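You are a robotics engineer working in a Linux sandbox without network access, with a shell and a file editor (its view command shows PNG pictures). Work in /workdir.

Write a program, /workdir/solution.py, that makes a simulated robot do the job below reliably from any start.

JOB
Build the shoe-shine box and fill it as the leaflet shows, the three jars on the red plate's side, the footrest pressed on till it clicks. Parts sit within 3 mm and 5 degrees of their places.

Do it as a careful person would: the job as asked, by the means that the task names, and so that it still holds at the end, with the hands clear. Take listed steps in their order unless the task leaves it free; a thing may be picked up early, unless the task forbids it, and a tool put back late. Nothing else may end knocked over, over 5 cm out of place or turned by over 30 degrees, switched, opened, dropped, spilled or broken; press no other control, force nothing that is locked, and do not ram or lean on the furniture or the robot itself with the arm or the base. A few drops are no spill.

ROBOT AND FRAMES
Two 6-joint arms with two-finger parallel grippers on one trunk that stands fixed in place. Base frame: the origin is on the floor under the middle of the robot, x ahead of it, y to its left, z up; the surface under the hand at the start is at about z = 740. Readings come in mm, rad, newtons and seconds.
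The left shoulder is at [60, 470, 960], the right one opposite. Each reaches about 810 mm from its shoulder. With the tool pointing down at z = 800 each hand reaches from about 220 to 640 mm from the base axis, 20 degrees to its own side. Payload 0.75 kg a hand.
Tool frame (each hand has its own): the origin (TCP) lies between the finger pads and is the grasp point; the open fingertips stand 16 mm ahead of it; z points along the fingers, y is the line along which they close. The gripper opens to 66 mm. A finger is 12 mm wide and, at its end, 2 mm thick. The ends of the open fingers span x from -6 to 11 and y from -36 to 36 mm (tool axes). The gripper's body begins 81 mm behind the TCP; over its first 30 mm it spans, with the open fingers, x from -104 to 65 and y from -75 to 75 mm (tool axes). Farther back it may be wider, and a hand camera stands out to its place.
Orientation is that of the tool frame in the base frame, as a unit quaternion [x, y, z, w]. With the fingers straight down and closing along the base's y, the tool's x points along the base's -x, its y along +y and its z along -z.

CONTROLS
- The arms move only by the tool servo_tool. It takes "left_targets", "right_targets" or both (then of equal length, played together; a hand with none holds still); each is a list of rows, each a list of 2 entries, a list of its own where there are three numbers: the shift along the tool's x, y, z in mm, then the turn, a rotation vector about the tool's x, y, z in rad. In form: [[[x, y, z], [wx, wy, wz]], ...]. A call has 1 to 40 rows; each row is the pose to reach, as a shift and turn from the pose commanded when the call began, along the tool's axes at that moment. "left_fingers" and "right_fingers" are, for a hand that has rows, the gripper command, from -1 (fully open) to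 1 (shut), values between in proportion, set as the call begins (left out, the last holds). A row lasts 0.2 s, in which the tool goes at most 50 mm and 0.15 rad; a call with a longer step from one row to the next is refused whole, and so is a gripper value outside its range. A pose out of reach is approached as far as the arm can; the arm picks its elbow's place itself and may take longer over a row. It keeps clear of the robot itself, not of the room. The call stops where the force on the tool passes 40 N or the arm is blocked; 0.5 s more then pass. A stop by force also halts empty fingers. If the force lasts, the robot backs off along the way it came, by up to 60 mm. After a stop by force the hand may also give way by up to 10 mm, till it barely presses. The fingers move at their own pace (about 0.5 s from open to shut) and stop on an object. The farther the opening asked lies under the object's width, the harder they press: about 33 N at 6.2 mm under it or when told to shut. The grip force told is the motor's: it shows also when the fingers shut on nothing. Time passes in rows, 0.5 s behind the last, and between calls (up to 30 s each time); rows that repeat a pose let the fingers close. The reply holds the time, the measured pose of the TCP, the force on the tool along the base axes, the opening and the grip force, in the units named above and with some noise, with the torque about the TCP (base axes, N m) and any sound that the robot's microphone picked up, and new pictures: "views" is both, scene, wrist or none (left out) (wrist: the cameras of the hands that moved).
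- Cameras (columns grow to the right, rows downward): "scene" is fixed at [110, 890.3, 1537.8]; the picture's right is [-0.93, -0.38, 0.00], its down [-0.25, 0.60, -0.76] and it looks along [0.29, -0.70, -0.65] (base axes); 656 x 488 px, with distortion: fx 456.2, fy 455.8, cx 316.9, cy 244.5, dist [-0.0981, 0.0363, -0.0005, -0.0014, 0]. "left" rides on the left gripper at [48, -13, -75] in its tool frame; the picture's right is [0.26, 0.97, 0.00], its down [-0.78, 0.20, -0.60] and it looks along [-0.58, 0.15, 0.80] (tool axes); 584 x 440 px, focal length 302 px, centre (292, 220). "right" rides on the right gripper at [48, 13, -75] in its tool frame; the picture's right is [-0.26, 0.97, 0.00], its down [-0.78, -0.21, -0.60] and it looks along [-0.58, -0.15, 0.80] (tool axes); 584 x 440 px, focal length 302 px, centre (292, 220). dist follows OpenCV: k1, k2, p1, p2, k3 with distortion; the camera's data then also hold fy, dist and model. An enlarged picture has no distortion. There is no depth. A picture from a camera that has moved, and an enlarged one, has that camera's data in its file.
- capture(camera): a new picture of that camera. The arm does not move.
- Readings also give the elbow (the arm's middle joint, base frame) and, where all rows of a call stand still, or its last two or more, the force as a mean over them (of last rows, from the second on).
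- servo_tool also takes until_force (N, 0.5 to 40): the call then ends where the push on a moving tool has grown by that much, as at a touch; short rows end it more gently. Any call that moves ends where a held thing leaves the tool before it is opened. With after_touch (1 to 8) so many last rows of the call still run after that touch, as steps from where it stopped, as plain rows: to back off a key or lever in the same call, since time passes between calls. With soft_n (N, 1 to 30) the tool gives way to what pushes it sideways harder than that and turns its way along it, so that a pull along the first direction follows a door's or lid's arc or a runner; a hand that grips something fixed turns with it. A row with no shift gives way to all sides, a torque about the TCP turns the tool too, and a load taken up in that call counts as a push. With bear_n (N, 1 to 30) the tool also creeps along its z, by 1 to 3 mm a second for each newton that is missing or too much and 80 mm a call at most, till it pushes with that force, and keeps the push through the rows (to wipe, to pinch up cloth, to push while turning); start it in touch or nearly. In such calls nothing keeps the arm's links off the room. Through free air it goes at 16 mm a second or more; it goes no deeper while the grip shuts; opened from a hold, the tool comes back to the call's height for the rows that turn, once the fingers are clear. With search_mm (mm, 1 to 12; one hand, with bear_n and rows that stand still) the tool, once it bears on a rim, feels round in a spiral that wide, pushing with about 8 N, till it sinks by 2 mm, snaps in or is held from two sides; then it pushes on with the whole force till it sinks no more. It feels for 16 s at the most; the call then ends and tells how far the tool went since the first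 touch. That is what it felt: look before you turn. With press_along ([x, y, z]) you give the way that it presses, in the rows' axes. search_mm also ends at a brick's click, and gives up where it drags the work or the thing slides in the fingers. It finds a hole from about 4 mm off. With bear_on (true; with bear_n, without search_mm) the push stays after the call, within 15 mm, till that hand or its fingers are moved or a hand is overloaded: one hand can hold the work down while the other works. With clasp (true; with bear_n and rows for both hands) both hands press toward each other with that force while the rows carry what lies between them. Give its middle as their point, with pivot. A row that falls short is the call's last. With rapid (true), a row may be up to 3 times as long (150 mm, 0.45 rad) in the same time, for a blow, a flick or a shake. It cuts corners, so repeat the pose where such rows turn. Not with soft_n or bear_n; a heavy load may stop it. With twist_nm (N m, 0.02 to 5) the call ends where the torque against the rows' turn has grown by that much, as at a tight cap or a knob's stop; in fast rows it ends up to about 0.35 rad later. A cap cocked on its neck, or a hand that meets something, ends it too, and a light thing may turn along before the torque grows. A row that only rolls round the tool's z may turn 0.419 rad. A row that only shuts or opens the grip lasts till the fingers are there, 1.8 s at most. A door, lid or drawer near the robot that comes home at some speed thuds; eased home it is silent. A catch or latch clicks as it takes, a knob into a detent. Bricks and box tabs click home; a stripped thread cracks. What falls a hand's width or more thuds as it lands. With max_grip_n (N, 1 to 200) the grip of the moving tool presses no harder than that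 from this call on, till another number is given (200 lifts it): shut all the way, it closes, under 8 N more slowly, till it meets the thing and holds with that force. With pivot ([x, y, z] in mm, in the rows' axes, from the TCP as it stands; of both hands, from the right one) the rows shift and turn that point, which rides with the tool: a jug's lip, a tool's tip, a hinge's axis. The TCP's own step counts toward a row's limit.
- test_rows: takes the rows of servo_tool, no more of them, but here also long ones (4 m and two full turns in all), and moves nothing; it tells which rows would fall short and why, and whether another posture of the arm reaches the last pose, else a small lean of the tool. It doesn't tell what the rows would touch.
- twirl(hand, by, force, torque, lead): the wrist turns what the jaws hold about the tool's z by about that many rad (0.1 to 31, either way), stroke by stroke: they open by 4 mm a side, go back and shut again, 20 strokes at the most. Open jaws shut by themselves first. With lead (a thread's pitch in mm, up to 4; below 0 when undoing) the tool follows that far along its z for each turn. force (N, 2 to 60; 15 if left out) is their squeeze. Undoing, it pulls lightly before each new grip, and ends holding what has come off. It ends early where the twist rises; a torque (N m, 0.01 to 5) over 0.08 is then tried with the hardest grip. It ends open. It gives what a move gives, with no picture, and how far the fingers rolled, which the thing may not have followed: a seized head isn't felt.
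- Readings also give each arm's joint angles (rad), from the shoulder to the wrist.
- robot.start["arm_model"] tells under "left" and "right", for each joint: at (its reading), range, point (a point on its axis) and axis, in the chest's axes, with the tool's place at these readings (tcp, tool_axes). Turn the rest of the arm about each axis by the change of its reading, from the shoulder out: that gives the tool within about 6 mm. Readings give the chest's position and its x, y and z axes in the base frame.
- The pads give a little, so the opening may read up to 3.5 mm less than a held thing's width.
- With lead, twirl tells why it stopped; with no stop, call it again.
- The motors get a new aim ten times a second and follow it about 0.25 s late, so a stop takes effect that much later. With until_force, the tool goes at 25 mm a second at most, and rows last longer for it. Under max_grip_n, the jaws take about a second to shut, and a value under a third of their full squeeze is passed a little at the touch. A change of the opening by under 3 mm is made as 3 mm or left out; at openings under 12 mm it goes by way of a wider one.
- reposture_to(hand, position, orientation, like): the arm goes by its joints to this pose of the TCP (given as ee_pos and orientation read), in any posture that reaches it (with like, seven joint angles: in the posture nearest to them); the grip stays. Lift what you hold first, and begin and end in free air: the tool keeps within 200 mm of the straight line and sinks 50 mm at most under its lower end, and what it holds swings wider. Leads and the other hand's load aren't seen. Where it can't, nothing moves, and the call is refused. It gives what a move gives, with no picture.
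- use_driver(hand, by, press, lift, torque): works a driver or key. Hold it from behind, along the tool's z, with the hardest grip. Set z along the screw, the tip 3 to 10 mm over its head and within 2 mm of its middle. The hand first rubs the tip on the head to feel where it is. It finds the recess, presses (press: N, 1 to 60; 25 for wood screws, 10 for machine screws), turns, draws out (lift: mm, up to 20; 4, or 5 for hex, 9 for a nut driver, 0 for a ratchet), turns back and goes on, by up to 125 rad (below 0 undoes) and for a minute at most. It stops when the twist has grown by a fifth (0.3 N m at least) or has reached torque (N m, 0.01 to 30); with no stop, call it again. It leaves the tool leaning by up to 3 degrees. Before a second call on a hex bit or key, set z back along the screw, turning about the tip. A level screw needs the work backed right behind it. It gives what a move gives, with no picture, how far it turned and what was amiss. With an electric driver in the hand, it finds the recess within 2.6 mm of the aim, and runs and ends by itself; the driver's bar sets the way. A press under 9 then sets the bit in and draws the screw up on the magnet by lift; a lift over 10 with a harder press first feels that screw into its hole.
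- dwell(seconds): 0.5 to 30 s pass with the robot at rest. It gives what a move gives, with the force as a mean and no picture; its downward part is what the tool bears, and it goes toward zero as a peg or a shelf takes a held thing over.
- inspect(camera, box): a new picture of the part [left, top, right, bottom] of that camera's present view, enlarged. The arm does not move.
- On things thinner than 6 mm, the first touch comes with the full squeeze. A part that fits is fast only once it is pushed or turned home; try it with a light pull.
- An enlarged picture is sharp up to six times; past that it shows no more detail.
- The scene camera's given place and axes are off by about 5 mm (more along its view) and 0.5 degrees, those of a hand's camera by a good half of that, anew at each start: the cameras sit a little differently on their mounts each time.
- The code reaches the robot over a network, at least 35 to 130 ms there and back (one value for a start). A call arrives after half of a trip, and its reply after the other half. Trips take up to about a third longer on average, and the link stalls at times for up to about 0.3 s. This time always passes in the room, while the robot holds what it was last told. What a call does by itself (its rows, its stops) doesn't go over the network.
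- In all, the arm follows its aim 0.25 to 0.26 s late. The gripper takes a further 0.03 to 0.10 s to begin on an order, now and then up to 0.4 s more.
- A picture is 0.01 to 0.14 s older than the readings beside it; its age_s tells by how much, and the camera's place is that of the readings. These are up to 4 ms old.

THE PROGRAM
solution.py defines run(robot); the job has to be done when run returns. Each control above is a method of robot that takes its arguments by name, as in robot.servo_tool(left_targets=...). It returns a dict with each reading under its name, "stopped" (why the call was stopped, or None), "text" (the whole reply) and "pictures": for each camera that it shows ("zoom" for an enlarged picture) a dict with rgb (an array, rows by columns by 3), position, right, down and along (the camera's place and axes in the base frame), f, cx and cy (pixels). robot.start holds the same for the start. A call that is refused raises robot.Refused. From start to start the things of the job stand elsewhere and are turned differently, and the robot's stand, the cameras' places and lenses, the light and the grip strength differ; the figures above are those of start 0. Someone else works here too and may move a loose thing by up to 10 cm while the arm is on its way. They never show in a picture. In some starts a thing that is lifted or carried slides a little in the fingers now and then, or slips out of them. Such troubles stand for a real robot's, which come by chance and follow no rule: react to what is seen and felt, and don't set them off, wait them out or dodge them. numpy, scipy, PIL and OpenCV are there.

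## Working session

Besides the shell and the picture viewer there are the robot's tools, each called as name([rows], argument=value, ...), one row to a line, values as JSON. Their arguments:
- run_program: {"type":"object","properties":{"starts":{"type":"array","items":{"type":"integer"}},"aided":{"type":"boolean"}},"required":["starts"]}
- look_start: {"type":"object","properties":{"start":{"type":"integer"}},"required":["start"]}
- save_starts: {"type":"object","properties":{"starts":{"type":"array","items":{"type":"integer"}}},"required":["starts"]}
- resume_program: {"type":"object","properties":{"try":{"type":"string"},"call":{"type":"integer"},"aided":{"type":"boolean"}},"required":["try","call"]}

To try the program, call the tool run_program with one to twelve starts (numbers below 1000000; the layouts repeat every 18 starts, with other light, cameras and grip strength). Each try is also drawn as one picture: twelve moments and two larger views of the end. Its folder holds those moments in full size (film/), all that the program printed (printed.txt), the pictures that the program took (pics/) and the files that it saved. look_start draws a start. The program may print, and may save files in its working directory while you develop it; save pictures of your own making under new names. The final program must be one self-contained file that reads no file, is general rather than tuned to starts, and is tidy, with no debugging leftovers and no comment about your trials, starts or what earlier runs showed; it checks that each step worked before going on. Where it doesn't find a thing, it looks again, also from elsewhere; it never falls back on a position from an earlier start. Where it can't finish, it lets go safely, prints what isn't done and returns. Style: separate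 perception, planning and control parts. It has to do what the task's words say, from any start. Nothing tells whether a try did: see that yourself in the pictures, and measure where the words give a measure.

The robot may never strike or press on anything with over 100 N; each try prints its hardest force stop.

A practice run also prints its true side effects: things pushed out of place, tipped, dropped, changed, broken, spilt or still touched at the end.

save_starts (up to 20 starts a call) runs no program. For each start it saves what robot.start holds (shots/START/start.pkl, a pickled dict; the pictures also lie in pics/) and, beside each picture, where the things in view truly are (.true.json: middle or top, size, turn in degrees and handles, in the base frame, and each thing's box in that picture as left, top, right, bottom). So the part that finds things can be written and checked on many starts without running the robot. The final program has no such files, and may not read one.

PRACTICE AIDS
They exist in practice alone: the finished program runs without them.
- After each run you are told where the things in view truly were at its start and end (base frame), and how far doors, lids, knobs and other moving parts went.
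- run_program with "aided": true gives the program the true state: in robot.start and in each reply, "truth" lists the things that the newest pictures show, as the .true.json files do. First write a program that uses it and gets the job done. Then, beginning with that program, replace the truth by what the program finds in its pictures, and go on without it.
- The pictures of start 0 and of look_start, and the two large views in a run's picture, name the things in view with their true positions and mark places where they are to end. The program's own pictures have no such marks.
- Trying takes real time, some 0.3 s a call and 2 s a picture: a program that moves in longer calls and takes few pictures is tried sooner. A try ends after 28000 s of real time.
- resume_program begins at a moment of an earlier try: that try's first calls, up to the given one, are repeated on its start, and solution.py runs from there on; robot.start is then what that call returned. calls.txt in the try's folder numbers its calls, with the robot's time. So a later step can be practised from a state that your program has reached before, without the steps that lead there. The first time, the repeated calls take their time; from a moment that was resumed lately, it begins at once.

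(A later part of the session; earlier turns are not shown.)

View /workdir/dev/v/a.png

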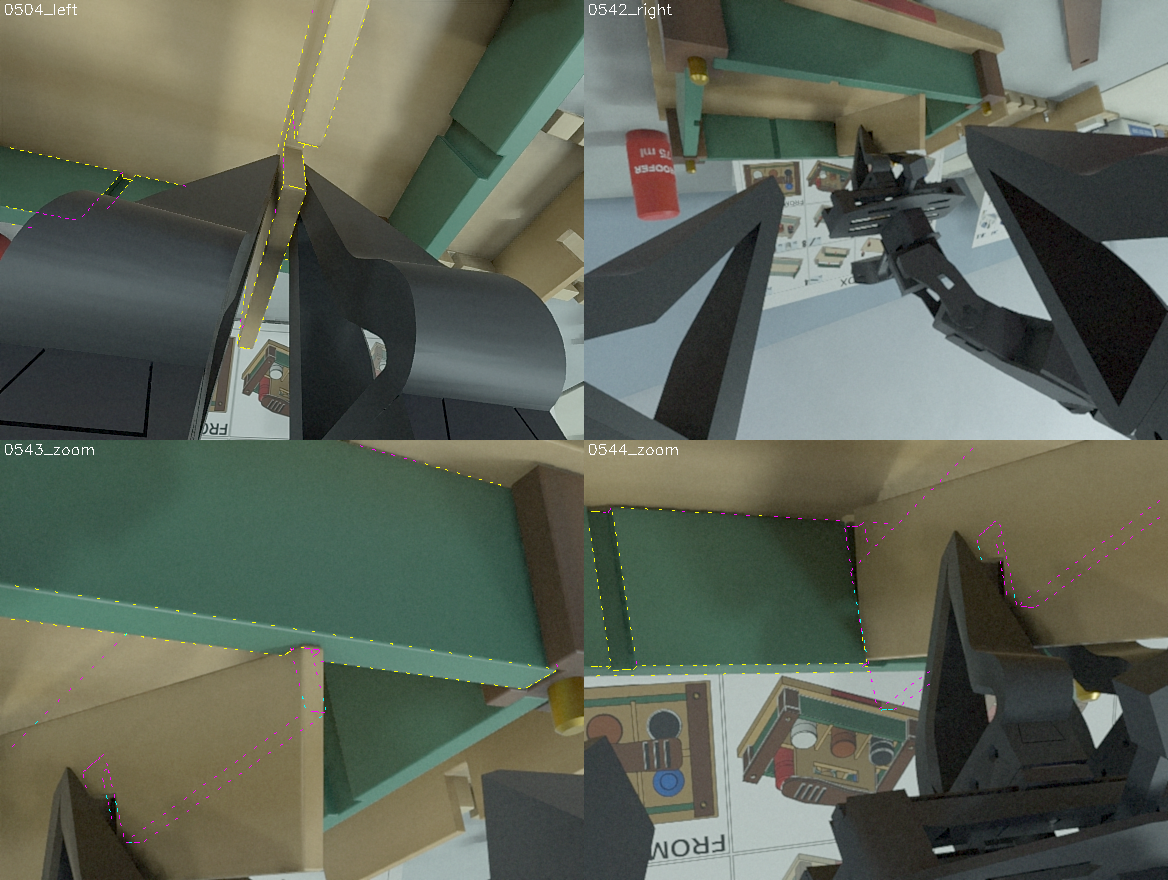

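```bash
cd /workdir; wc src/* dev/*.py dev/*.sh
```

```text
   310   1469  11841 src/a_geometry.py
   151    904   6917 src/b_robot.py
   130    736   5577 src/c_parts.py
    88    431   3909 src/d_belief.py
   285   1759  14277 src/e_vision.py
   241   1488  12482 src/f_search.py
   133    947   6390 src/g_grasps.py
   168   1028   9143 src/h_planning.py
   195   1292  11061 src/i_transfer.py
   181    908   8285 src/j_control.py
   289   1421  13794 src/k_moves.py
   118    614   5820 src/l_fitting.py
    94    375   4101 src/m_job.py
    13     39    627 dev/c1.py
    23     76   1466 dev/c2.py
    21     65   1494 dev/c3.py
    21     64   1518 dev/c4.py
    14     35    774 dev/e1.py
    28     77   1301 dev/e2.py
    20     62   1051 dev/e3.py
    31     90   1893 dev/e4.py
     9     24    429 dev/e5.py
    15     52    886 dev/e6.py
    16     40    759 dev/e7.py
    28     93   1747 dev/e8.py
   114    343   6683 dev/fit0.py
    32     81   1525 dev/g1.py
    25     81   1376 dev/g10.py
    42    126   2616 dev/g11.py
    14     31    963 dev/g12.py
    24    104   1701 dev/g2.py
    30     89   2335 dev/g3.py
     9     28    388 dev/g4.py
    23     65   1889 dev/g5.py
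    18     62   1177 dev/g6.py
     9     22    575 dev/g7.py
    15     45    978 dev/g8.py
    22     69   1428 dev/g9.py
   266   1164   9573 dev/geo0.py
     9     46    493 dev/j1.py
    16     53   1078 dev/j10.py
    11     42   1058 dev/j11.py
    16     93   1470 dev/j12.py
    11     41    775 dev/j2.py
    23     73   1429 dev/j3.py
    15     77   1075 dev/j4.py
    12     64    728 dev/j5.py
    23     90   1413 dev/j6.py
    22     75   1156 dev/j7.py
    12     42    828 dev/j8.py
     9     28    694 dev/j9.py
    63    478   3953 dev/mock.py
    22     73   1184 dev/mont.py
    38    130   2119 dev/off.py
    15     63    860 dev/p1.py
    15     80   1252 dev/p2.py
    13     88    965 dev/p3.py
    12     72    927 dev/p4.py
    61    439   3399 dev/rec.py
    23     84   1383 dev/s1.py
    20     88   1343 dev/show.py
    13     77    717 dev/sum.py
    24     79   1629 dev/t1.py
    35    168   2334 dev/t2.py
    17     63   1205 dev/t3.py
    10     27    477 dev/t4.py
    10     43    764 dev/t5.py
     7     56    886 dev/why.py
    25     56   1652 dev/x1.py
    16     55   1025 dev/x2.py
     7     23    422 dev/x3.py
    28     91   1848 dev/x4.py
    15     51    719 dev/x5.py
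     6     16    333 dev/x6.py
    14     35    880 dev/x7.py
     3      3    138 dev/x8.py
    82    240   4492 dev/xbase.py
     3     23    158 dev/build.sh
     3     25    229 dev/dry.sh
     2     30    172 dev/dryall.sh
  4046  19879 210411 total
```

```bash
cd /workdir; cat src/a_geometry.py src/b_robot.py src/c_parts.py src/d_belief.py
```

```text
import functools
import itertools

import cv2
import numpy as np
from scipy.sparse.csgraph import dijkstra
from scipy.spatial import ConvexHull
from scipy.spatial.transform import Rotation

# ======================================================================================
# Geometry
# ======================================================================================

RAD = np.pi / 180
UP = np.array([0.0, 0.0, 1.0])


def vec(*values):
    return np.array(values, float)


def norm(v, axis=None):
    return np.linalg.norm(v, axis=axis)


def unit(v):
    v = np.asarray(v, float)
    return v / (np.linalg.norm(v, axis=-1, keepdims=True) + 1e-12)


def wrap(angle, period=2 * np.pi):
    return (angle + period / 2) % period - period / 2


def rotation(axis, angle):
    """Rotation matrices about the axis 0, 1 or 2, for one angle or an array of them."""
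    i, j = (axis + 1) % 3, (axis + 2) % 3
    R = np.zeros(np.shape(angle) + (3, 3))
    R[..., axis, axis] = 1
    R[..., i, i] = R[..., j, j] = np.cos(angle)
    R[..., j, i] = np.sin(angle)
    R[..., i, j] = -R[..., j, i]
    return R


rot_x, rot_y, rot_z = (functools.partial(rotation, axis) for axis in range(3))


def rot_exp(w):
    return cv2.Rodrigues(np.array(w, float))[0]


def rot_log(R):
    return Rotation.from_matrix(R).as_rotvec()


def pose(R=np.eye(3), p=(0, 0, 0)):
    T = np.zeros(np.broadcast_shapes(np.shape(R)[:-2], np.shape(p)[:-1]) + (4, 4))
    T[..., :3, :3] = R
    T[..., :3, 3] = p
    T[..., 3, 3] = 1
    return T


def shift(x=0.0, y=0.0, z=0.0):
    return pose(p=np.stack(np.broadcast_arrays(x, y, z), -1))


def upright(x, y, z, yaw=0.0):
    return shift(x, y, z) @ pose(rot_z(yaw))


def inverse(T):
    R = np.swapaxes(T[..., :3, :3], -1, -2)
    return pose(R, -(R @ T[..., :3, 3:])[..., 0])


def apply(T, points):
    origin = T[:3, 3] if T.ndim == 2 else T[..., None, :3, 3]
    return np.asarray(points, float) @ np.swapaxes(T[..., :3, :3], -1, -2) + origin


def adjoint(T):
    """Turns a small motion (shift, turn) in the axes of T into the same motion in its parent's."""
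    A = np.zeros((6, 6))
    A[:3, :3] = A[3:, 3:] = T[:3, :3]
    A[:3, 3:] = np.cross(T[:3, 3], T[:3, :3].T).T
    return A


def twist(d):
    """The pose that a shift d[:3] and a rotation vector d[3:] describe."""
    return pose(rot_exp(d[3:]), d[:3])


def untwist(T):
    return np.r_[T[:3, 3], rot_log(T[:3, :3])]


def yaw_of(T):
    return float(np.arctan2(T[1, 0] - T[0, 1], T[0, 0] + T[1, 1]))


def tilt_of(T):
    return float(np.arccos(np.clip(T[2, 2], -1, 1)))


def spread(x, y, z, rx, ry, rz):
    """Standard deviations of a pose, given in mm and degrees."""
    return vec(x, y, z, rx * RAD, ry * RAD, rz * RAD)


def leeway(*deviations, at=np.eye(4)):
    """The covariance of a pose that may be off by so many mm and degrees at the pose `at` in it."""
    root = adjoint(at) * spread(*deviations)
    return root @ root.T


class Frame:
    """A pose that rides on a parent frame, or stands in the base frame."""

    def __init__(self, T=None, parent=None):
        self.T = np.eye(4) if T is None else T.copy()
        self.parent = parent

    def world(self):
        return self.T if self.parent is None else self.parent.world() @ self.T

    def chain(self):
        return [self] + ([] if self.parent is None else self.parent.chain())

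    def put(self, T):
        T = T if self.parent is None else inverse(self.parent.world()) @ T
        self.T = twist(untwist(T))

    def attach(self, parent):
        T = self.world()
        self.parent = parent
        self.put(T)

    def motions(self):
        """How the frame moves in the base frame with each of its unknown errors."""
        return adjoint(self.world())

    def correct(self, errors):
        self.T = self.T @ twist(errors)


class Shape:
    """The edges of a thing, as points with tangents, and its volume, as convex solids."""

    def __init__(self):
        self.points = np.zeros((0, 3))
        self.tangents = np.zeros((0, 3))
        self.outward = np.zeros((0, 3))
        self.edge = np.zeros(0, int)
        self.tubes = []
        self.solids = []
        self.corners = []

    def _add_edge(self, points, tangents, outward):
        number = self.edge[-1] + 1 if len(self.edge) else 0
        self.points = np.vstack([self.points, points])
        self.tangents = np.vstack([self.tangents, np.broadcast_to(tangents, points.shape)])
        self.outward = np.vstack([self.outward, np.broadcast_to(outward, points.shape)])
        self.edge = np.r_[self.edge, np.full(len(points), number)]

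    def line(self, a, b, outward=(0, 0, 1)):
        a, b = vec(*a), vec(*b)
        length = norm(b - a)
        margin = min(1.0, 0.3 * length)
        along = np.linspace(margin, length - margin, max(2, int(length)))
        self._add_edge(a + along[:, None] * unit(b - a), unit(b - a), unit(outward))
        return self

    def ring(self, z, radius, x=0.0, y=0.0, facing=1.0):
        """A level circle; a radius below zero makes it the rim of a hole."""
        a = np.linspace(0, 2 * np.pi, max(24, int(6 * abs(radius))), endpoint=False)
        radial = np.c_[np.cos(a), np.sin(a), 0 * a]
        self._add_edge(vec(x, y, z) + radius * radial, np.cross(UP, radial), unit(radial + facing * UP))
        return self

    def outline(self, corners, z, facing=1.0):
        """Edges along a level polygon, whose corners run anticlockwise round the material."""
        for a, b in zip(corners, np.roll(corners, -1, axis=0)):
            self.line((*a, z), (*b, z), unit((b[1] - a[1], a[0] - b[0], 0)) + facing * UP)
        return self

    def solid(self, corners):
        corners = np.array(corners, float)
        planes = ConvexHull(corners).equations
        _, first = np.unique(planes.round(5), axis=0, return_index=True)
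        self.solids.append(planes[first])
        self.corners.append(corners)
        return self

    def block(self, box):
        return self.solid(list(itertools.product(box[0:2], box[2:4], box[4:6])))

    def lathe(self, profile, x=0.0, y=0.0):
        """A round body from (z, radius) pairs."""
        a = np.linspace(0, 2 * np.pi, 16, endpoint=False)
        for (z0, r0), (z1, r1) in zip(profile[:-1], profile[1:]):
            if z1 > z0:
                self.solid([(x + r * np.cos(t), y + r * np.sin(t), z) for z, r in ((z0, r0), (z1, r1)) for t in a])
                self.tubes.append((x, y, z0, r0, z1, r1))
        return self

    def carved(self, add, cut=()):
        """A body of the boxes `add` less the boxes `cut`, each (x0, x1, y0, y1, z0, z1)."""
        boxes = np.array(list(add) + list(cut), float)
        grid = [np.unique(boxes[:, 2 * k:2 * k + 2]) for k in range(3)]
        full = np.zeros([len(g) - 1 for g in grid], bool)
        for n, box in enumerate(boxes):
            full[tuple(slice(*np.searchsorted(grid[k], box[2 * k:2 * k + 2])) for k in range(3))] = n < len(add)
        self._carved_edges(grid, np.pad(full, 1))
        self._carved_solids(grid, full)
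        return self

    def _carved_edges(self, grid, full):
        signs = np.array([[-1, -1], [-1, 1], [1, -1], [1, 1]])
        for k in range(3):
            u, v = [axis for axis in range(3) if axis != k]
            cells = full.transpose(u, v, k)
            for i, j in itertools.product(range(len(grid[u])), range(len(grid[v]))):
                around = [tuple(c) for c in cells[i:i + 2, j:j + 2, 1:-1].reshape(4, -1).T]
                start = 0
                for filled, run in itertools.groupby(around):
                    end = start + len(list(run))
                    if sum(filled) == 1:
                        a, b, outward = np.zeros((3, 3))
                        a[[u, v, k]] = grid[u][i], grid[v][j], grid[k][start]
                        b[[u, v, k]] = grid[u][i], grid[v][j], grid[k][end]
                        outward[[u, v]] = -signs[filled.index(True)]
                        self.line(a, b, outward)
                    start = end

    def _carved_solids(self, grid, full):
        todo = full.copy()
        while todo.any():
            low = np.argwhere(todo)[0]
            span = np.array([low, low + 1])
            for k, (end, step) in itertools.product(range(3), ((1, 1), (0, -1))):
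                while 0 <= span[end, k] + step <= full.shape[k]:
                    span[end, k] += step
                    if not full[tuple(map(slice, *span))].all():
                        span[end, k] -= step
                        break
            todo[tuple(map(slice, *span))] = False
            self.block([grid[k][span[end, k]] for k in range(3) for end in (0, 1)])

    def done(self):
        corners = np.vstack(self.corners)
        self.low, self.high = corners.min(0), corners.max(0)
        self.middle = (self.low + self.high) / 2
        self.radius = norm(self.high - self.low) / 2
        self.planes = np.vstack(self.solids)
        self.first_plane = np.cumsum([0] + [len(s) for s in self.solids[:-1]])
        return self

    def skin(self, spacing):
        """Points all over the surface, about `spacing` apart."""
        points = [np.vstack(self.corners)]
        for corners in self.corners:
            for a, b, c in corners[ConvexHull(corners).simplices]:
                n = int(2 * max(norm(a - b), norm(b - c), norm(a - c)) / spacing) + 1
                i, j = np.triu_indices(n + 1)
                points.append(a + np.outer(i / n, b - a) + np.outer(1 - j / n, c - a))
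        points = np.vstack(points)
        points = points[self.distance(points) > -0.01]
        return points[np.unique((points / spacing).round(), axis=0, return_index=True)[1]]

    def spots(self):
        """Some points spread evenly through the volume."""
        points = np.random.default_rng(0).uniform(self.low, self.high, (3000, 3))
        return points[self.distance(points) < 0][:120]

    def contour(self, eye):
        """Edge points, tangents, outward directions and edge numbers as seen from `eye`."""
        parts = [(self.points, self.tangents, self.outward, self.edge)]
        for n, (x, y, z0, r0, z1, r1) in enumerate(self.tubes):
            slope = (r1 - r0) / (z1 - z0)
            away = np.hypot(eye[0] - x, eye[1] - y)
            reach = r0 + slope * (eye[2] - z0)
            if abs(reach) >= away or z1 - z0 < 3:
                continue
            z = np.linspace(z0 + 0.7, z1 - 0.7, int(z1 - z0))
            for side in (0, 1):
                a = np.arctan2(eye[1] - y, eye[0] - x) + (2 * side - 1) * np.arccos(reach / away)
                radial = vec(np.cos(a), np.sin(a), 0)
                points = vec(x, y, 0) + np.outer(r0 + slope * (z - z0), radial) + np.outer(z, UP)
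                parts.append((points, np.tile(unit(UP + slope * radial), (len(z), 1)),
                              np.tile(radial, (len(z), 1)), np.full(len(z), 1000 + 2 * n + side)))
        return [np.concatenate(column) for column in zip(*parts)]

    def crossing(self, points, eye):
        """How many mm of the way from each point to `eye` lie inside the shape."""
        a = points @ self.planes[:, :3].T + self.planes[:, 3]
        b = self.planes[:, :3] @ eye + self.planes[:, 3]
        slope = np.where(np.abs(a - b) < 1e-9, 1e-9, a - b)
        t = a / slope
        enter = np.maximum.reduceat(np.where(slope > 0, t, 0), self.first_plane, axis=1).clip(0, None)
        leave = np.minimum.reduceat(np.where(slope < 0, t, 1), self.first_plane, axis=1).clip(None, 1)
        return (leave - enter).clip(0, None).max(1) * norm(points - eye, 1)

    def distance(self, points):
        """A lower bound of each point's distance from the shape, below zero inside it."""
        a = points @ self.planes[:, :3].T + self.planes[:, 3]
        return np.maximum.reduceat(a, self.first_plane, axis=1).min(1)


# ======================================================================================
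# The robot's build
# ======================================================================================

SIDES = ("left", "right")
SHOULDER = {"left": vec(60, 470, 960), "right": vec(60, -470, 960)}
HANDED = {"left": -1.0, "right": 1.0}
ELBOW_OFFSET, FOREARM, HAND_LENGTH = vec(60, 0, 300), 300.0, 199.8
JOINT_AXES = (2, 1, 1, 0, 1, 0)
JOINT_LOW = vec(-0.9, -1.7, 0.5, -2.9, 0.2, -2.95)
JOINT_HIGH = vec(2.2, 1.12, 2.7, 2.9, 2.1, 2.95)
FLANGE = pose(rot_y(np.pi / 2), (HAND_LENGTH, 0, 0))
FINGERS_DOWN = np.diag([-1.0, 1.0, -1.0])
FINGER_TIP = vec(3.3, 0, 16)
FULL_GAP = 66.0
CAMERA_MOUNT = {"left": pose(rot_exp(vec(-31.2, -24.0, 72.42) * RAD), (48.3, -13, -74.8)),
                "right": pose(rot_exp(vec(-25.7, -33.42, 100.8) * RAD), (48.3, 13, -74.8))}
FOCAL, PICTURE_SIZE = 302.1, vec(584, 440)


def joint_frames(side, q):
    """The frames behind the six joints and, last, the tool's; q may hold many postures."""
    q = np.asarray(q, float)
    places = (SHOULDER[side], (0, 0, 0), ELBOW_OFFSET, (FOREARM, 0, 0), (0, 0, 0), (0, 0, 0))
    frames = [np.eye(4)]
    for k, (axis, place) in enumerate(zip(JOINT_AXES, places)):
        angle = q[..., k] * (1 if axis == 1 else HANDED[side]) - (k == 2) * np.pi / 2
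        frames.append(frames[-1] @ pose(rotation(axis, angle), place))
    return frames[1:] + [frames[-1] @ FLANGE]


def tool_pose(side, q):
    return joint_frames(side, q)[-1]


def joint_motions(side, q):
    """The tool's motion (shift at the base's origin, turn) for each joint, as columns."""
    return np.array([adjoint(T)[:, 3 + axis] * (1 if axis == 1 else HANDED[side])
                     for T, axis in zip(joint_frames(side, q), JOINT_AXES)]).T


def joints_for(side, T):
    """The elbow-up postures for the tool poses T; out of reach, the elbow is straight."""
    upper = norm(ELBOW_OFFSET)
    bend = np.arctan2(ELBOW_OFFSET[0], ELBOW_OFFSET[2])
    wrist = T[..., :3, 3] - HAND_LENGTH * T[..., :3, 2] - SHOULDER[side]
    d = norm(wrist, -1)
    waist = np.arctan2(wrist[..., 1], wrist[..., 0])
    shoulder = (np.arccos(wrist[..., 2] / d) - bend
                - np.arccos(np.clip((upper ** 2 + d ** 2 - FOREARM ** 2) / (2 * upper * d), -1, 1)))
    elbow = np.pi + bend - np.arccos(np.clip((upper ** 2 + FOREARM ** 2 - d ** 2) / (2 * upper * FOREARM), -1, 1))
    M = rot_y(np.pi / 2 - shoulder - elbow) @ rot_z(-waist) @ T[..., :3, :3] @ FLANGE[:3, :3].T
    g = HANDED[side]
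    return np.stack([g * waist, shoulder, elbow, g * np.arctan2(M[..., 1, 0], -M[..., 2, 0]),
                     np.arccos(np.clip(M[..., 0, 0], -1, 1)), g * np.arctan2(M[..., 0, 1], M[..., 0, 2])], -1)


def joint_room(q):
    """How far, in rad, a posture is from the nearest end of the joints' useful ranges."""
    return np.minimum(q - JOINT_LOW, JOINT_HIGH - q).min(-1)


def weight_torques(q):
    """What the arm's own weight puts on each joint, in N m."""
    _, shoulder, elbow, roll, pitch, _ = np.moveaxis(q, -1, 0)
    sin, cos = np.sin(shoulder + elbow), np.cos(shoulder + elbow)
    hand = 90 * (sin * np.cos(pitch) + cos * np.cos(roll) * np.sin(pitch))
    forearm = hand + 1.5 * FOREARM * sin
    upper = forearm + 2.5 * (ELBOW_OFFSET[0] * np.cos(shoulder) + ELBOW_OFFSET[2] * np.sin(shoulder))
    wrist = 90 * (sin * np.cos(roll) * np.cos(pitch) + cos * np.sin(pitch))
    return 0.008 * np.stack([0 * hand, upper, forearm, -90 * sin * np.sin(roll) * np.sin(pitch), wrist, 0 * hand], -1)


def tool_turn(heading, lean):
    """The tool's axes with the fingers down and leaning forward, toward the compass `heading`."""
    return rot_z(heading) @ rot_y(-np.asarray(lean)) @ FINGERS_DOWN


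def finger_shape(sign):
    """One finger, with the inner face of its tip at y = 0."""
    def section(z, x0, x1, y0, y1):
        return np.array([(x0, y0, z), (x1, y0, z), (x1, y1, z), (x0, y1, z)]) * (1, sign, 1)

    tip, middle = section(16, -1.54, 8.25, 0, 2.16), section(-25, -15.57, 16.89, 3.72, 18.86)
    root = section(-60, -28, 28, 6.9, 30)
    shape = Shape().line(tip[0], tip[1])
    for k in (0, 2):
        shape.line(tip[k], middle[k] + 0.3 * (middle[k] - tip[k]), middle[k] - middle.mean(0))
    shape.solid(np.r_[tip, middle]).solid(np.r_[middle, root])
    return shape.solid(np.r_[root, section(-80, -18, 23, 6.9, 30)]).done()


FINGER_SHAPES = {sign: finger_shape(sign) for sign in (-1, 1)}
PALM_SHAPE = (Shape().block((-16, 28, -77, 77, -105, -80)).block((28, 66, -36, 36, -108, -74))
              .block((-112, -38, -28, 28, -145, -101)).block((-38, 38, -36, 36, -235, -100)).done())
FOREARM_SHAPE = Shape().block((-35, FOREARM, -36, 36, -28, 28)).done()
UPPER_ARM_SHAPE = Shape().block((-30, 30, -45, 45, 0, 330)).block((-30, 90, -45, 45, 270, 330)).done()


class Linkage(Frame):
    """Where a tool truly is: its reading, corrected for the errors of the arm's build.

    The errors are the joints' offsets, their sag under the arm's weight, a rest that changes
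    as the arm moves, and the shoulder's own place.
    """

    OFFSET, SAG, REST, BASE = slice(0, 6), slice(6, 12), slice(12, 18), slice(18, 24)
    REST_SPREAD = vec(0.04, 0.04, 0.05, 0.07, 0.07, 0.07) * RAD
    SPREAD = np.r_[np.full(6, 1.5 * RAD), vec(0, 0.001, 0.002, 0.004, 0.004, 0), REST_SPREAD,
                   spread(3, 3, 3, 0.2, 0.2, 0.01)]

    def __init__(self, side):
        super().__init__()
        self.side = side
        self.errors = np.zeros(len(self.SPREAD))
        self.q = np.zeros(6)

    def offsets(self, q):
        e = self.errors
        return e[self.OFFSET] + e[self.SAG] * weight_torques(q) + e[self.REST]

    def base(self):
        return pose(p=SHOULDER[self.side]) @ twist(self.errors[self.BASE]) @ pose(p=-SHOULDER[self.side])

    def true_pose(self, q):
        return self.base() @ tool_pose(self.side, q + self.offsets(q))

    def readings_for(self, T):
        """The joint readings at which the tool truly has the pose T."""
        q = joints_for(self.side, inverse(self.base()) @ T)
        return q - self.offsets(q - self.errors[self.OFFSET])

    def note(self, q, belief):
        """Takes new joint readings; the rest of the error fades with the way gone."""
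        kept, fresh = np.ones(len(self.errors)), np.zeros(len(self.errors))
        kept[self.REST] = np.exp(-norm(q - self.q))
        fresh[self.REST] = self.REST_SPREAD * np.sqrt(1 - kept[self.REST] ** 2)
        belief.fade(self, kept, fresh)
        self.q = q
        self.correct(self.errors * (kept - 1))

    def motions(self):
        joints = adjoint(self.base()) @ joint_motions(self.side, self.q + self.offsets(self.q))
        return np.c_[joints, joints * weight_torques(self.q), joints,
                     adjoint(pose(p=SHOULDER[self.side]))]

    def correct(self, errors):
        self.errors = self.errors + errors
        self.T = self.true_pose(self.q)


# ======================================================================================
# The kit
# ======================================================================================

TABLE_Z = 740.0
RACK_PITCH, RACK_BASE = 40.0, 6.0
WALL = 46.0
POST_X, POST_Y, DIVIDER_X = 125.0, 78.0, 40.0
ITEM_X, ITEM_Y = 79.0, 39.0
QUARTERS = np.arange(4) * np.pi / 2
HALVES = np.arange(2) * np.pi


def square(x, y, half, z0, z1):
    return x - half, x + half, y - half, y + half, z0, z1


def floor_shape():
    holes = [square(x, y, 7.4, -12, 0) for x in (-POST_X, POST_X) for y in (-POST_Y, POST_Y)]
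    return Shape().carved([(-145, 145, -98, 98, -17, 0)], holes).done()


def post_shape():
    shape = Shape().carved([square(0, 0, 14, 0, 46), square(0, 0, 6.9, -12, 0)],
                           [(8, 14, -5.6, 5.6, 0, 46), (-5.6, 5.6, 8, 14, 0, 46)])
    return shape.lathe([(46, 4.5), (56.5, 4.5), (58, 3)]).done()


def panel_shape(half, grooves, width):
    return Shape().carved([(-half, half, -5, 5, 0, WALL)],
                          [(x - width / 2, x + width / 2, 1, 5, 0, WALL) for x in grooves]).done()


def divider_shape():
    return Shape().carved([(-76.5, 76.5, -3, 3, 0, WALL)], [(-5.6, 5.6, -3, 3, 22, WALL)]).done()


def handle_shape():
    slots = [(x - 3.6, x + 3.6, -5, 5, 0, 23.2) for x in (-DIVIDER_X, DIVIDER_X)]
    return Shape().carved([(-123.5, 123.5, -5, 5, 0, WALL), (-80, 80, -5, 5, 0, 125), (-30, 30, -5, 5, 0, 135)],
                          slots + [(-42, 42, -5, 5, 74, 102)]).done()


def rail_shape():
    shape = Shape().carved([(-95, 95, -14, 14, 0, 12)])
    return shape.ring(12, -5.2, -POST_Y).ring(12, -5.2, POST_Y).done()


def round_shape(profile, rims):
    shape = Shape().lathe(profile).ring(0.5, profile[0][1], facing=-1)
    for z, radius in rims:
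        shape.ring(z, radius)
    return shape.done()


def footrest_shape():
    half = np.array([(-100, 12), (-96, 19.5), (-88, 22.5), (-60, 22), (-18.5, 19.3), (20, 24.5), (50, 28),
                     (74, 25.5), (92, 19), (101, 11), (104.5, 3)])
    rim = np.r_[half * (1, -1), half[::-1]]
    shape = Shape().outline(rim, 21)
    for part in (rim[rim[:, 0] <= -18.5], rim[rim[:, 0] >= -18.5]):
        shape.solid([(x, y, z) for x, y in part for z in (11, 21)])
    for x in (-80, -66, -52, 30, 44, 58, 72):
        shape.outline(vec((-3, -19), (-3, 19), (3, 19), (3, -19)) + (x, 0), 21.7)
    return shape.block((-34, 34, -9, 9, 0, 11)).done()


def holder_shape():
    holes = [square(x, 0, 8, 3, 16) for x in (-90, -30, 30, 90)]
    return Shape().carved([(-108.3, 108.3, -22, 22, 0, 16)], holes).done()


def leaflet_shape():
    sheet = np.array([(0, -215, 2), (0, 215, 2), (147, 215, 257), (147, -215, 257)])
    shape = Shape().solid(np.r_[sheet, sheet + (4, 0, -2)])
    for a, b in zip(sheet, np.roll(sheet, 1, axis=0)):
        shape.line(a, b, (a + b) / 2 - sheet.mean(0))
    return shape.done()


class Kind:
    """What the things of one name have in common.

    `same` lists the turns about z that leave such a thing as it is (None: it is round), and
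    `alike` those that change only a detail.
    """

    def __init__(self, name, shape, colour, same=(0.0,), alike=(0.0,)):
        self.name, self.shape, self.colour = name, shape, colour
        self.round = same is None
        self.same = np.arange(24) * np.pi / 12 if self.round else np.array(same)
        self.alike = np.array(alike)


JAR_SHAPE = round_shape([(0, 23), (48, 23), (48, 23.5), (61, 23.5), (62, 22.5)], [(61.6, 23.1)])
FLOOR = Kind("box floor", floor_shape(), "tan", alike=HALVES)
POST = Kind("corner post", post_shape(), "walnut", alike=QUARTERS)
LONG_PANEL = Kind("long panel", panel_shape(116.5, (-DIVIDER_X, DIVIDER_X), 7.2), "green", alike=HALVES)
SHORT_PANEL = Kind("short panel", panel_shape(69.5, (0,), 11.2), "green", alike=HALVES)
DIVIDER = Kind("divider", divider_shape(), "tan", same=HALVES)
HANDLE = Kind("handle board", handle_shape(), "tan", same=HALVES)
RAIL = Kind("rail", rail_shape(), "walnut", same=HALVES)
BLACK_JAR = Kind("black jar", JAR_SHAPE, "black", None)
BROWN_JAR = Kind("brown jar", JAR_SHAPE, "brown", None)
WHITE_JAR = Kind("white jar", JAR_SHAPE, "white", None)
BOTTLE = Kind("bottle", round_shape([(0, 22), (72, 22), (82, 12.3), (103, 12.3)], [(103, 12)]), "blue", None)
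BRUSH = Kind("brush", round_shape([(0, 20.5), (18, 20.5), (18, 22.5), (30, 22.5), (30, 9), (54, 9), (60, 14.5),
                                   (66, 15), (74, 14.5), (82, 9.5)], [(30, 22.3)]), "tan", None)
CAN = Kind("can", round_shape([(0, 21.7), (100, 21.7)], [(100, 21.3)]), "red", None)
FOOTREST = Kind("footrest", footrest_shape(), "walnut", alike=HALVES)
HOLDER = Kind("post holder", holder_shape(), "tan", same=HALVES)
LEAFLET = Kind("leaflet", leaflet_shape(), "white")
BOARDS = (LONG_PANEL, SHORT_PANEL, DIVIDER, HANDLE)
KIT = {FLOOR: 1, LONG_PANEL: 2, SHORT_PANEL: 2, HANDLE: 1, DIVIDER: 2, LEAFLET: 1, HOLDER: 1, FOOTREST: 1, RAIL: 2,
       BOTTLE: 1, CAN: 1, BRUSH: 1, BROWN_JAR: 1, BLACK_JAR: 1, POST: 4, WHITE_JAR: 1}
NEEDED = {kind: number for kind, number in KIT.items() if kind not in (LEAFLET, HOLDER)}
FINGER = {sign: Kind("finger", shape, "black") for sign, shape in FINGER_SHAPES.items()}
PALM = Kind("palm", PALM_SHAPE, "black")
LOWER_LINK = Kind("forearm", FOREARM_SHAPE, "black")
UPPER_LINK = Kind("upper arm", UPPER_ARM_SHAPE, "black")


class Body(Frame):
    """A thing of some kind at some pose."""

    def __init__(self, kind, T=None, parent=None):
        super().__init__(T, parent)
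        self.kind, self.shape = kind, kind.shape


# ======================================================================================
# Perception: what is known, and how well
# ======================================================================================

class Belief:
    """A Kalman filter over the small errors of all frames: arms, cameras and things."""

    def __init__(self):
        self.P = np.zeros((0, 0))
        self.slots = {}

    def add(self, frame, deviations):
        """Begins anew with a frame, whose errors have these standard deviations."""
        if frame not in self.slots:
            self.slots[frame] = slice(len(self.P), len(self.P) + len(deviations))
            self.P = np.pad(self.P, (0, len(deviations)))
        self.fade(frame, 0.0, deviations)

    def begin(self, frame, covariance):
        self.add(frame, np.zeros(6))
        self.P[self.slots[frame], self.slots[frame]] = covariance

    def remove(self, frame):
        gone = self.slots.pop(frame)
        self.P = np.delete(np.delete(self.P, gone, 0), gone, 1)
        size = gone.stop - gone.start
        self.slots = {f: s if s.start < gone.start else slice(s.start - size, s.stop - size)
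                      for f, s in self.slots.items()}

    def fade(self, frame, kept, deviations):
        """Keeps a share of a frame's errors and adds fresh ones."""
        slot = self.slots[frame]
        scale = np.ones(len(self.P))
        scale[slot] = kept
        self.P *= np.outer(scale, scale)
        self.P[slot, slot] += np.diag(np.square(deviations))

    def loosen(self, frame, covariance):
        """Allows for an unknown small move of a frame."""
        self.P[self.slots[frame], self.slots[frame]] += covariance

    def jacobian(self, frame, reference=None):
        """How the errors move `frame` against `reference`, in the frame's own axes."""
        J = np.zeros((6, len(self.P)))
        chain, other = frame.chain(), reference.chain() if reference else []
        for link in chain + other:
            if link in self.slots and (link in chain) != (link in other):
                J[:, self.slots[link]] = link.motions() * (1 if link in chain else -1)
        return adjoint(inverse(frame.world())) @ J

    def doubt(self, frame, reference=None):
        J = self.jacobian(frame, reference)
        return J @ self.P @ J.T

    def attach(self, frame, parent):
        J = self.jacobian(frame, parent)
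        change = np.eye(len(self.P))
        change[self.slots[frame]] = J
        self.P = change @ self.P @ change.T
        frame.attach(parent)

    def turn(self, frame, change):
        """Gives a frame other axes, without moving what is known of its errors."""
        slot = self.slots[frame]
        self.P[slot] = adjoint(inverse(change)) @ self.P[slot]
        self.P[:, slot] = self.P[:, slot] @ adjoint(inverse(change)).T
        frame.T = frame.T @ change

    def update(self, frame, reference, measured, information):
        """Takes in a pose of `frame` in `reference`, measured with that information matrix."""
        made = np.zeros(len(self.P))
        for _ in range(3):
            J = self.jacobian(frame, reference)
            present = frame.world() if reference is None else inverse(reference.world()) @ frame.world()
            gain = self.P @ J.T @ np.linalg.solve(np.eye(6) + information @ J @ self.P @ J.T, information)
            step = gain @ (untwist(inverse(present) @ measured) + J @ made) - made
            for link, slot in self.slots.items():
                link.correct(step[slot])
            made += step
        self.P -= gain @ J @ self.P
        self.P = (self.P + self.P.T) / 2

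    def tell(self, frame, reference, measured, deviations, at=np.eye(4)):
        """As update, with standard deviations that hold at the pose `at` in the frame."""
        root = adjoint(inverse(at)) / deviations[:, None]
        self.update(frame, reference, measured, root.T @ root)
```

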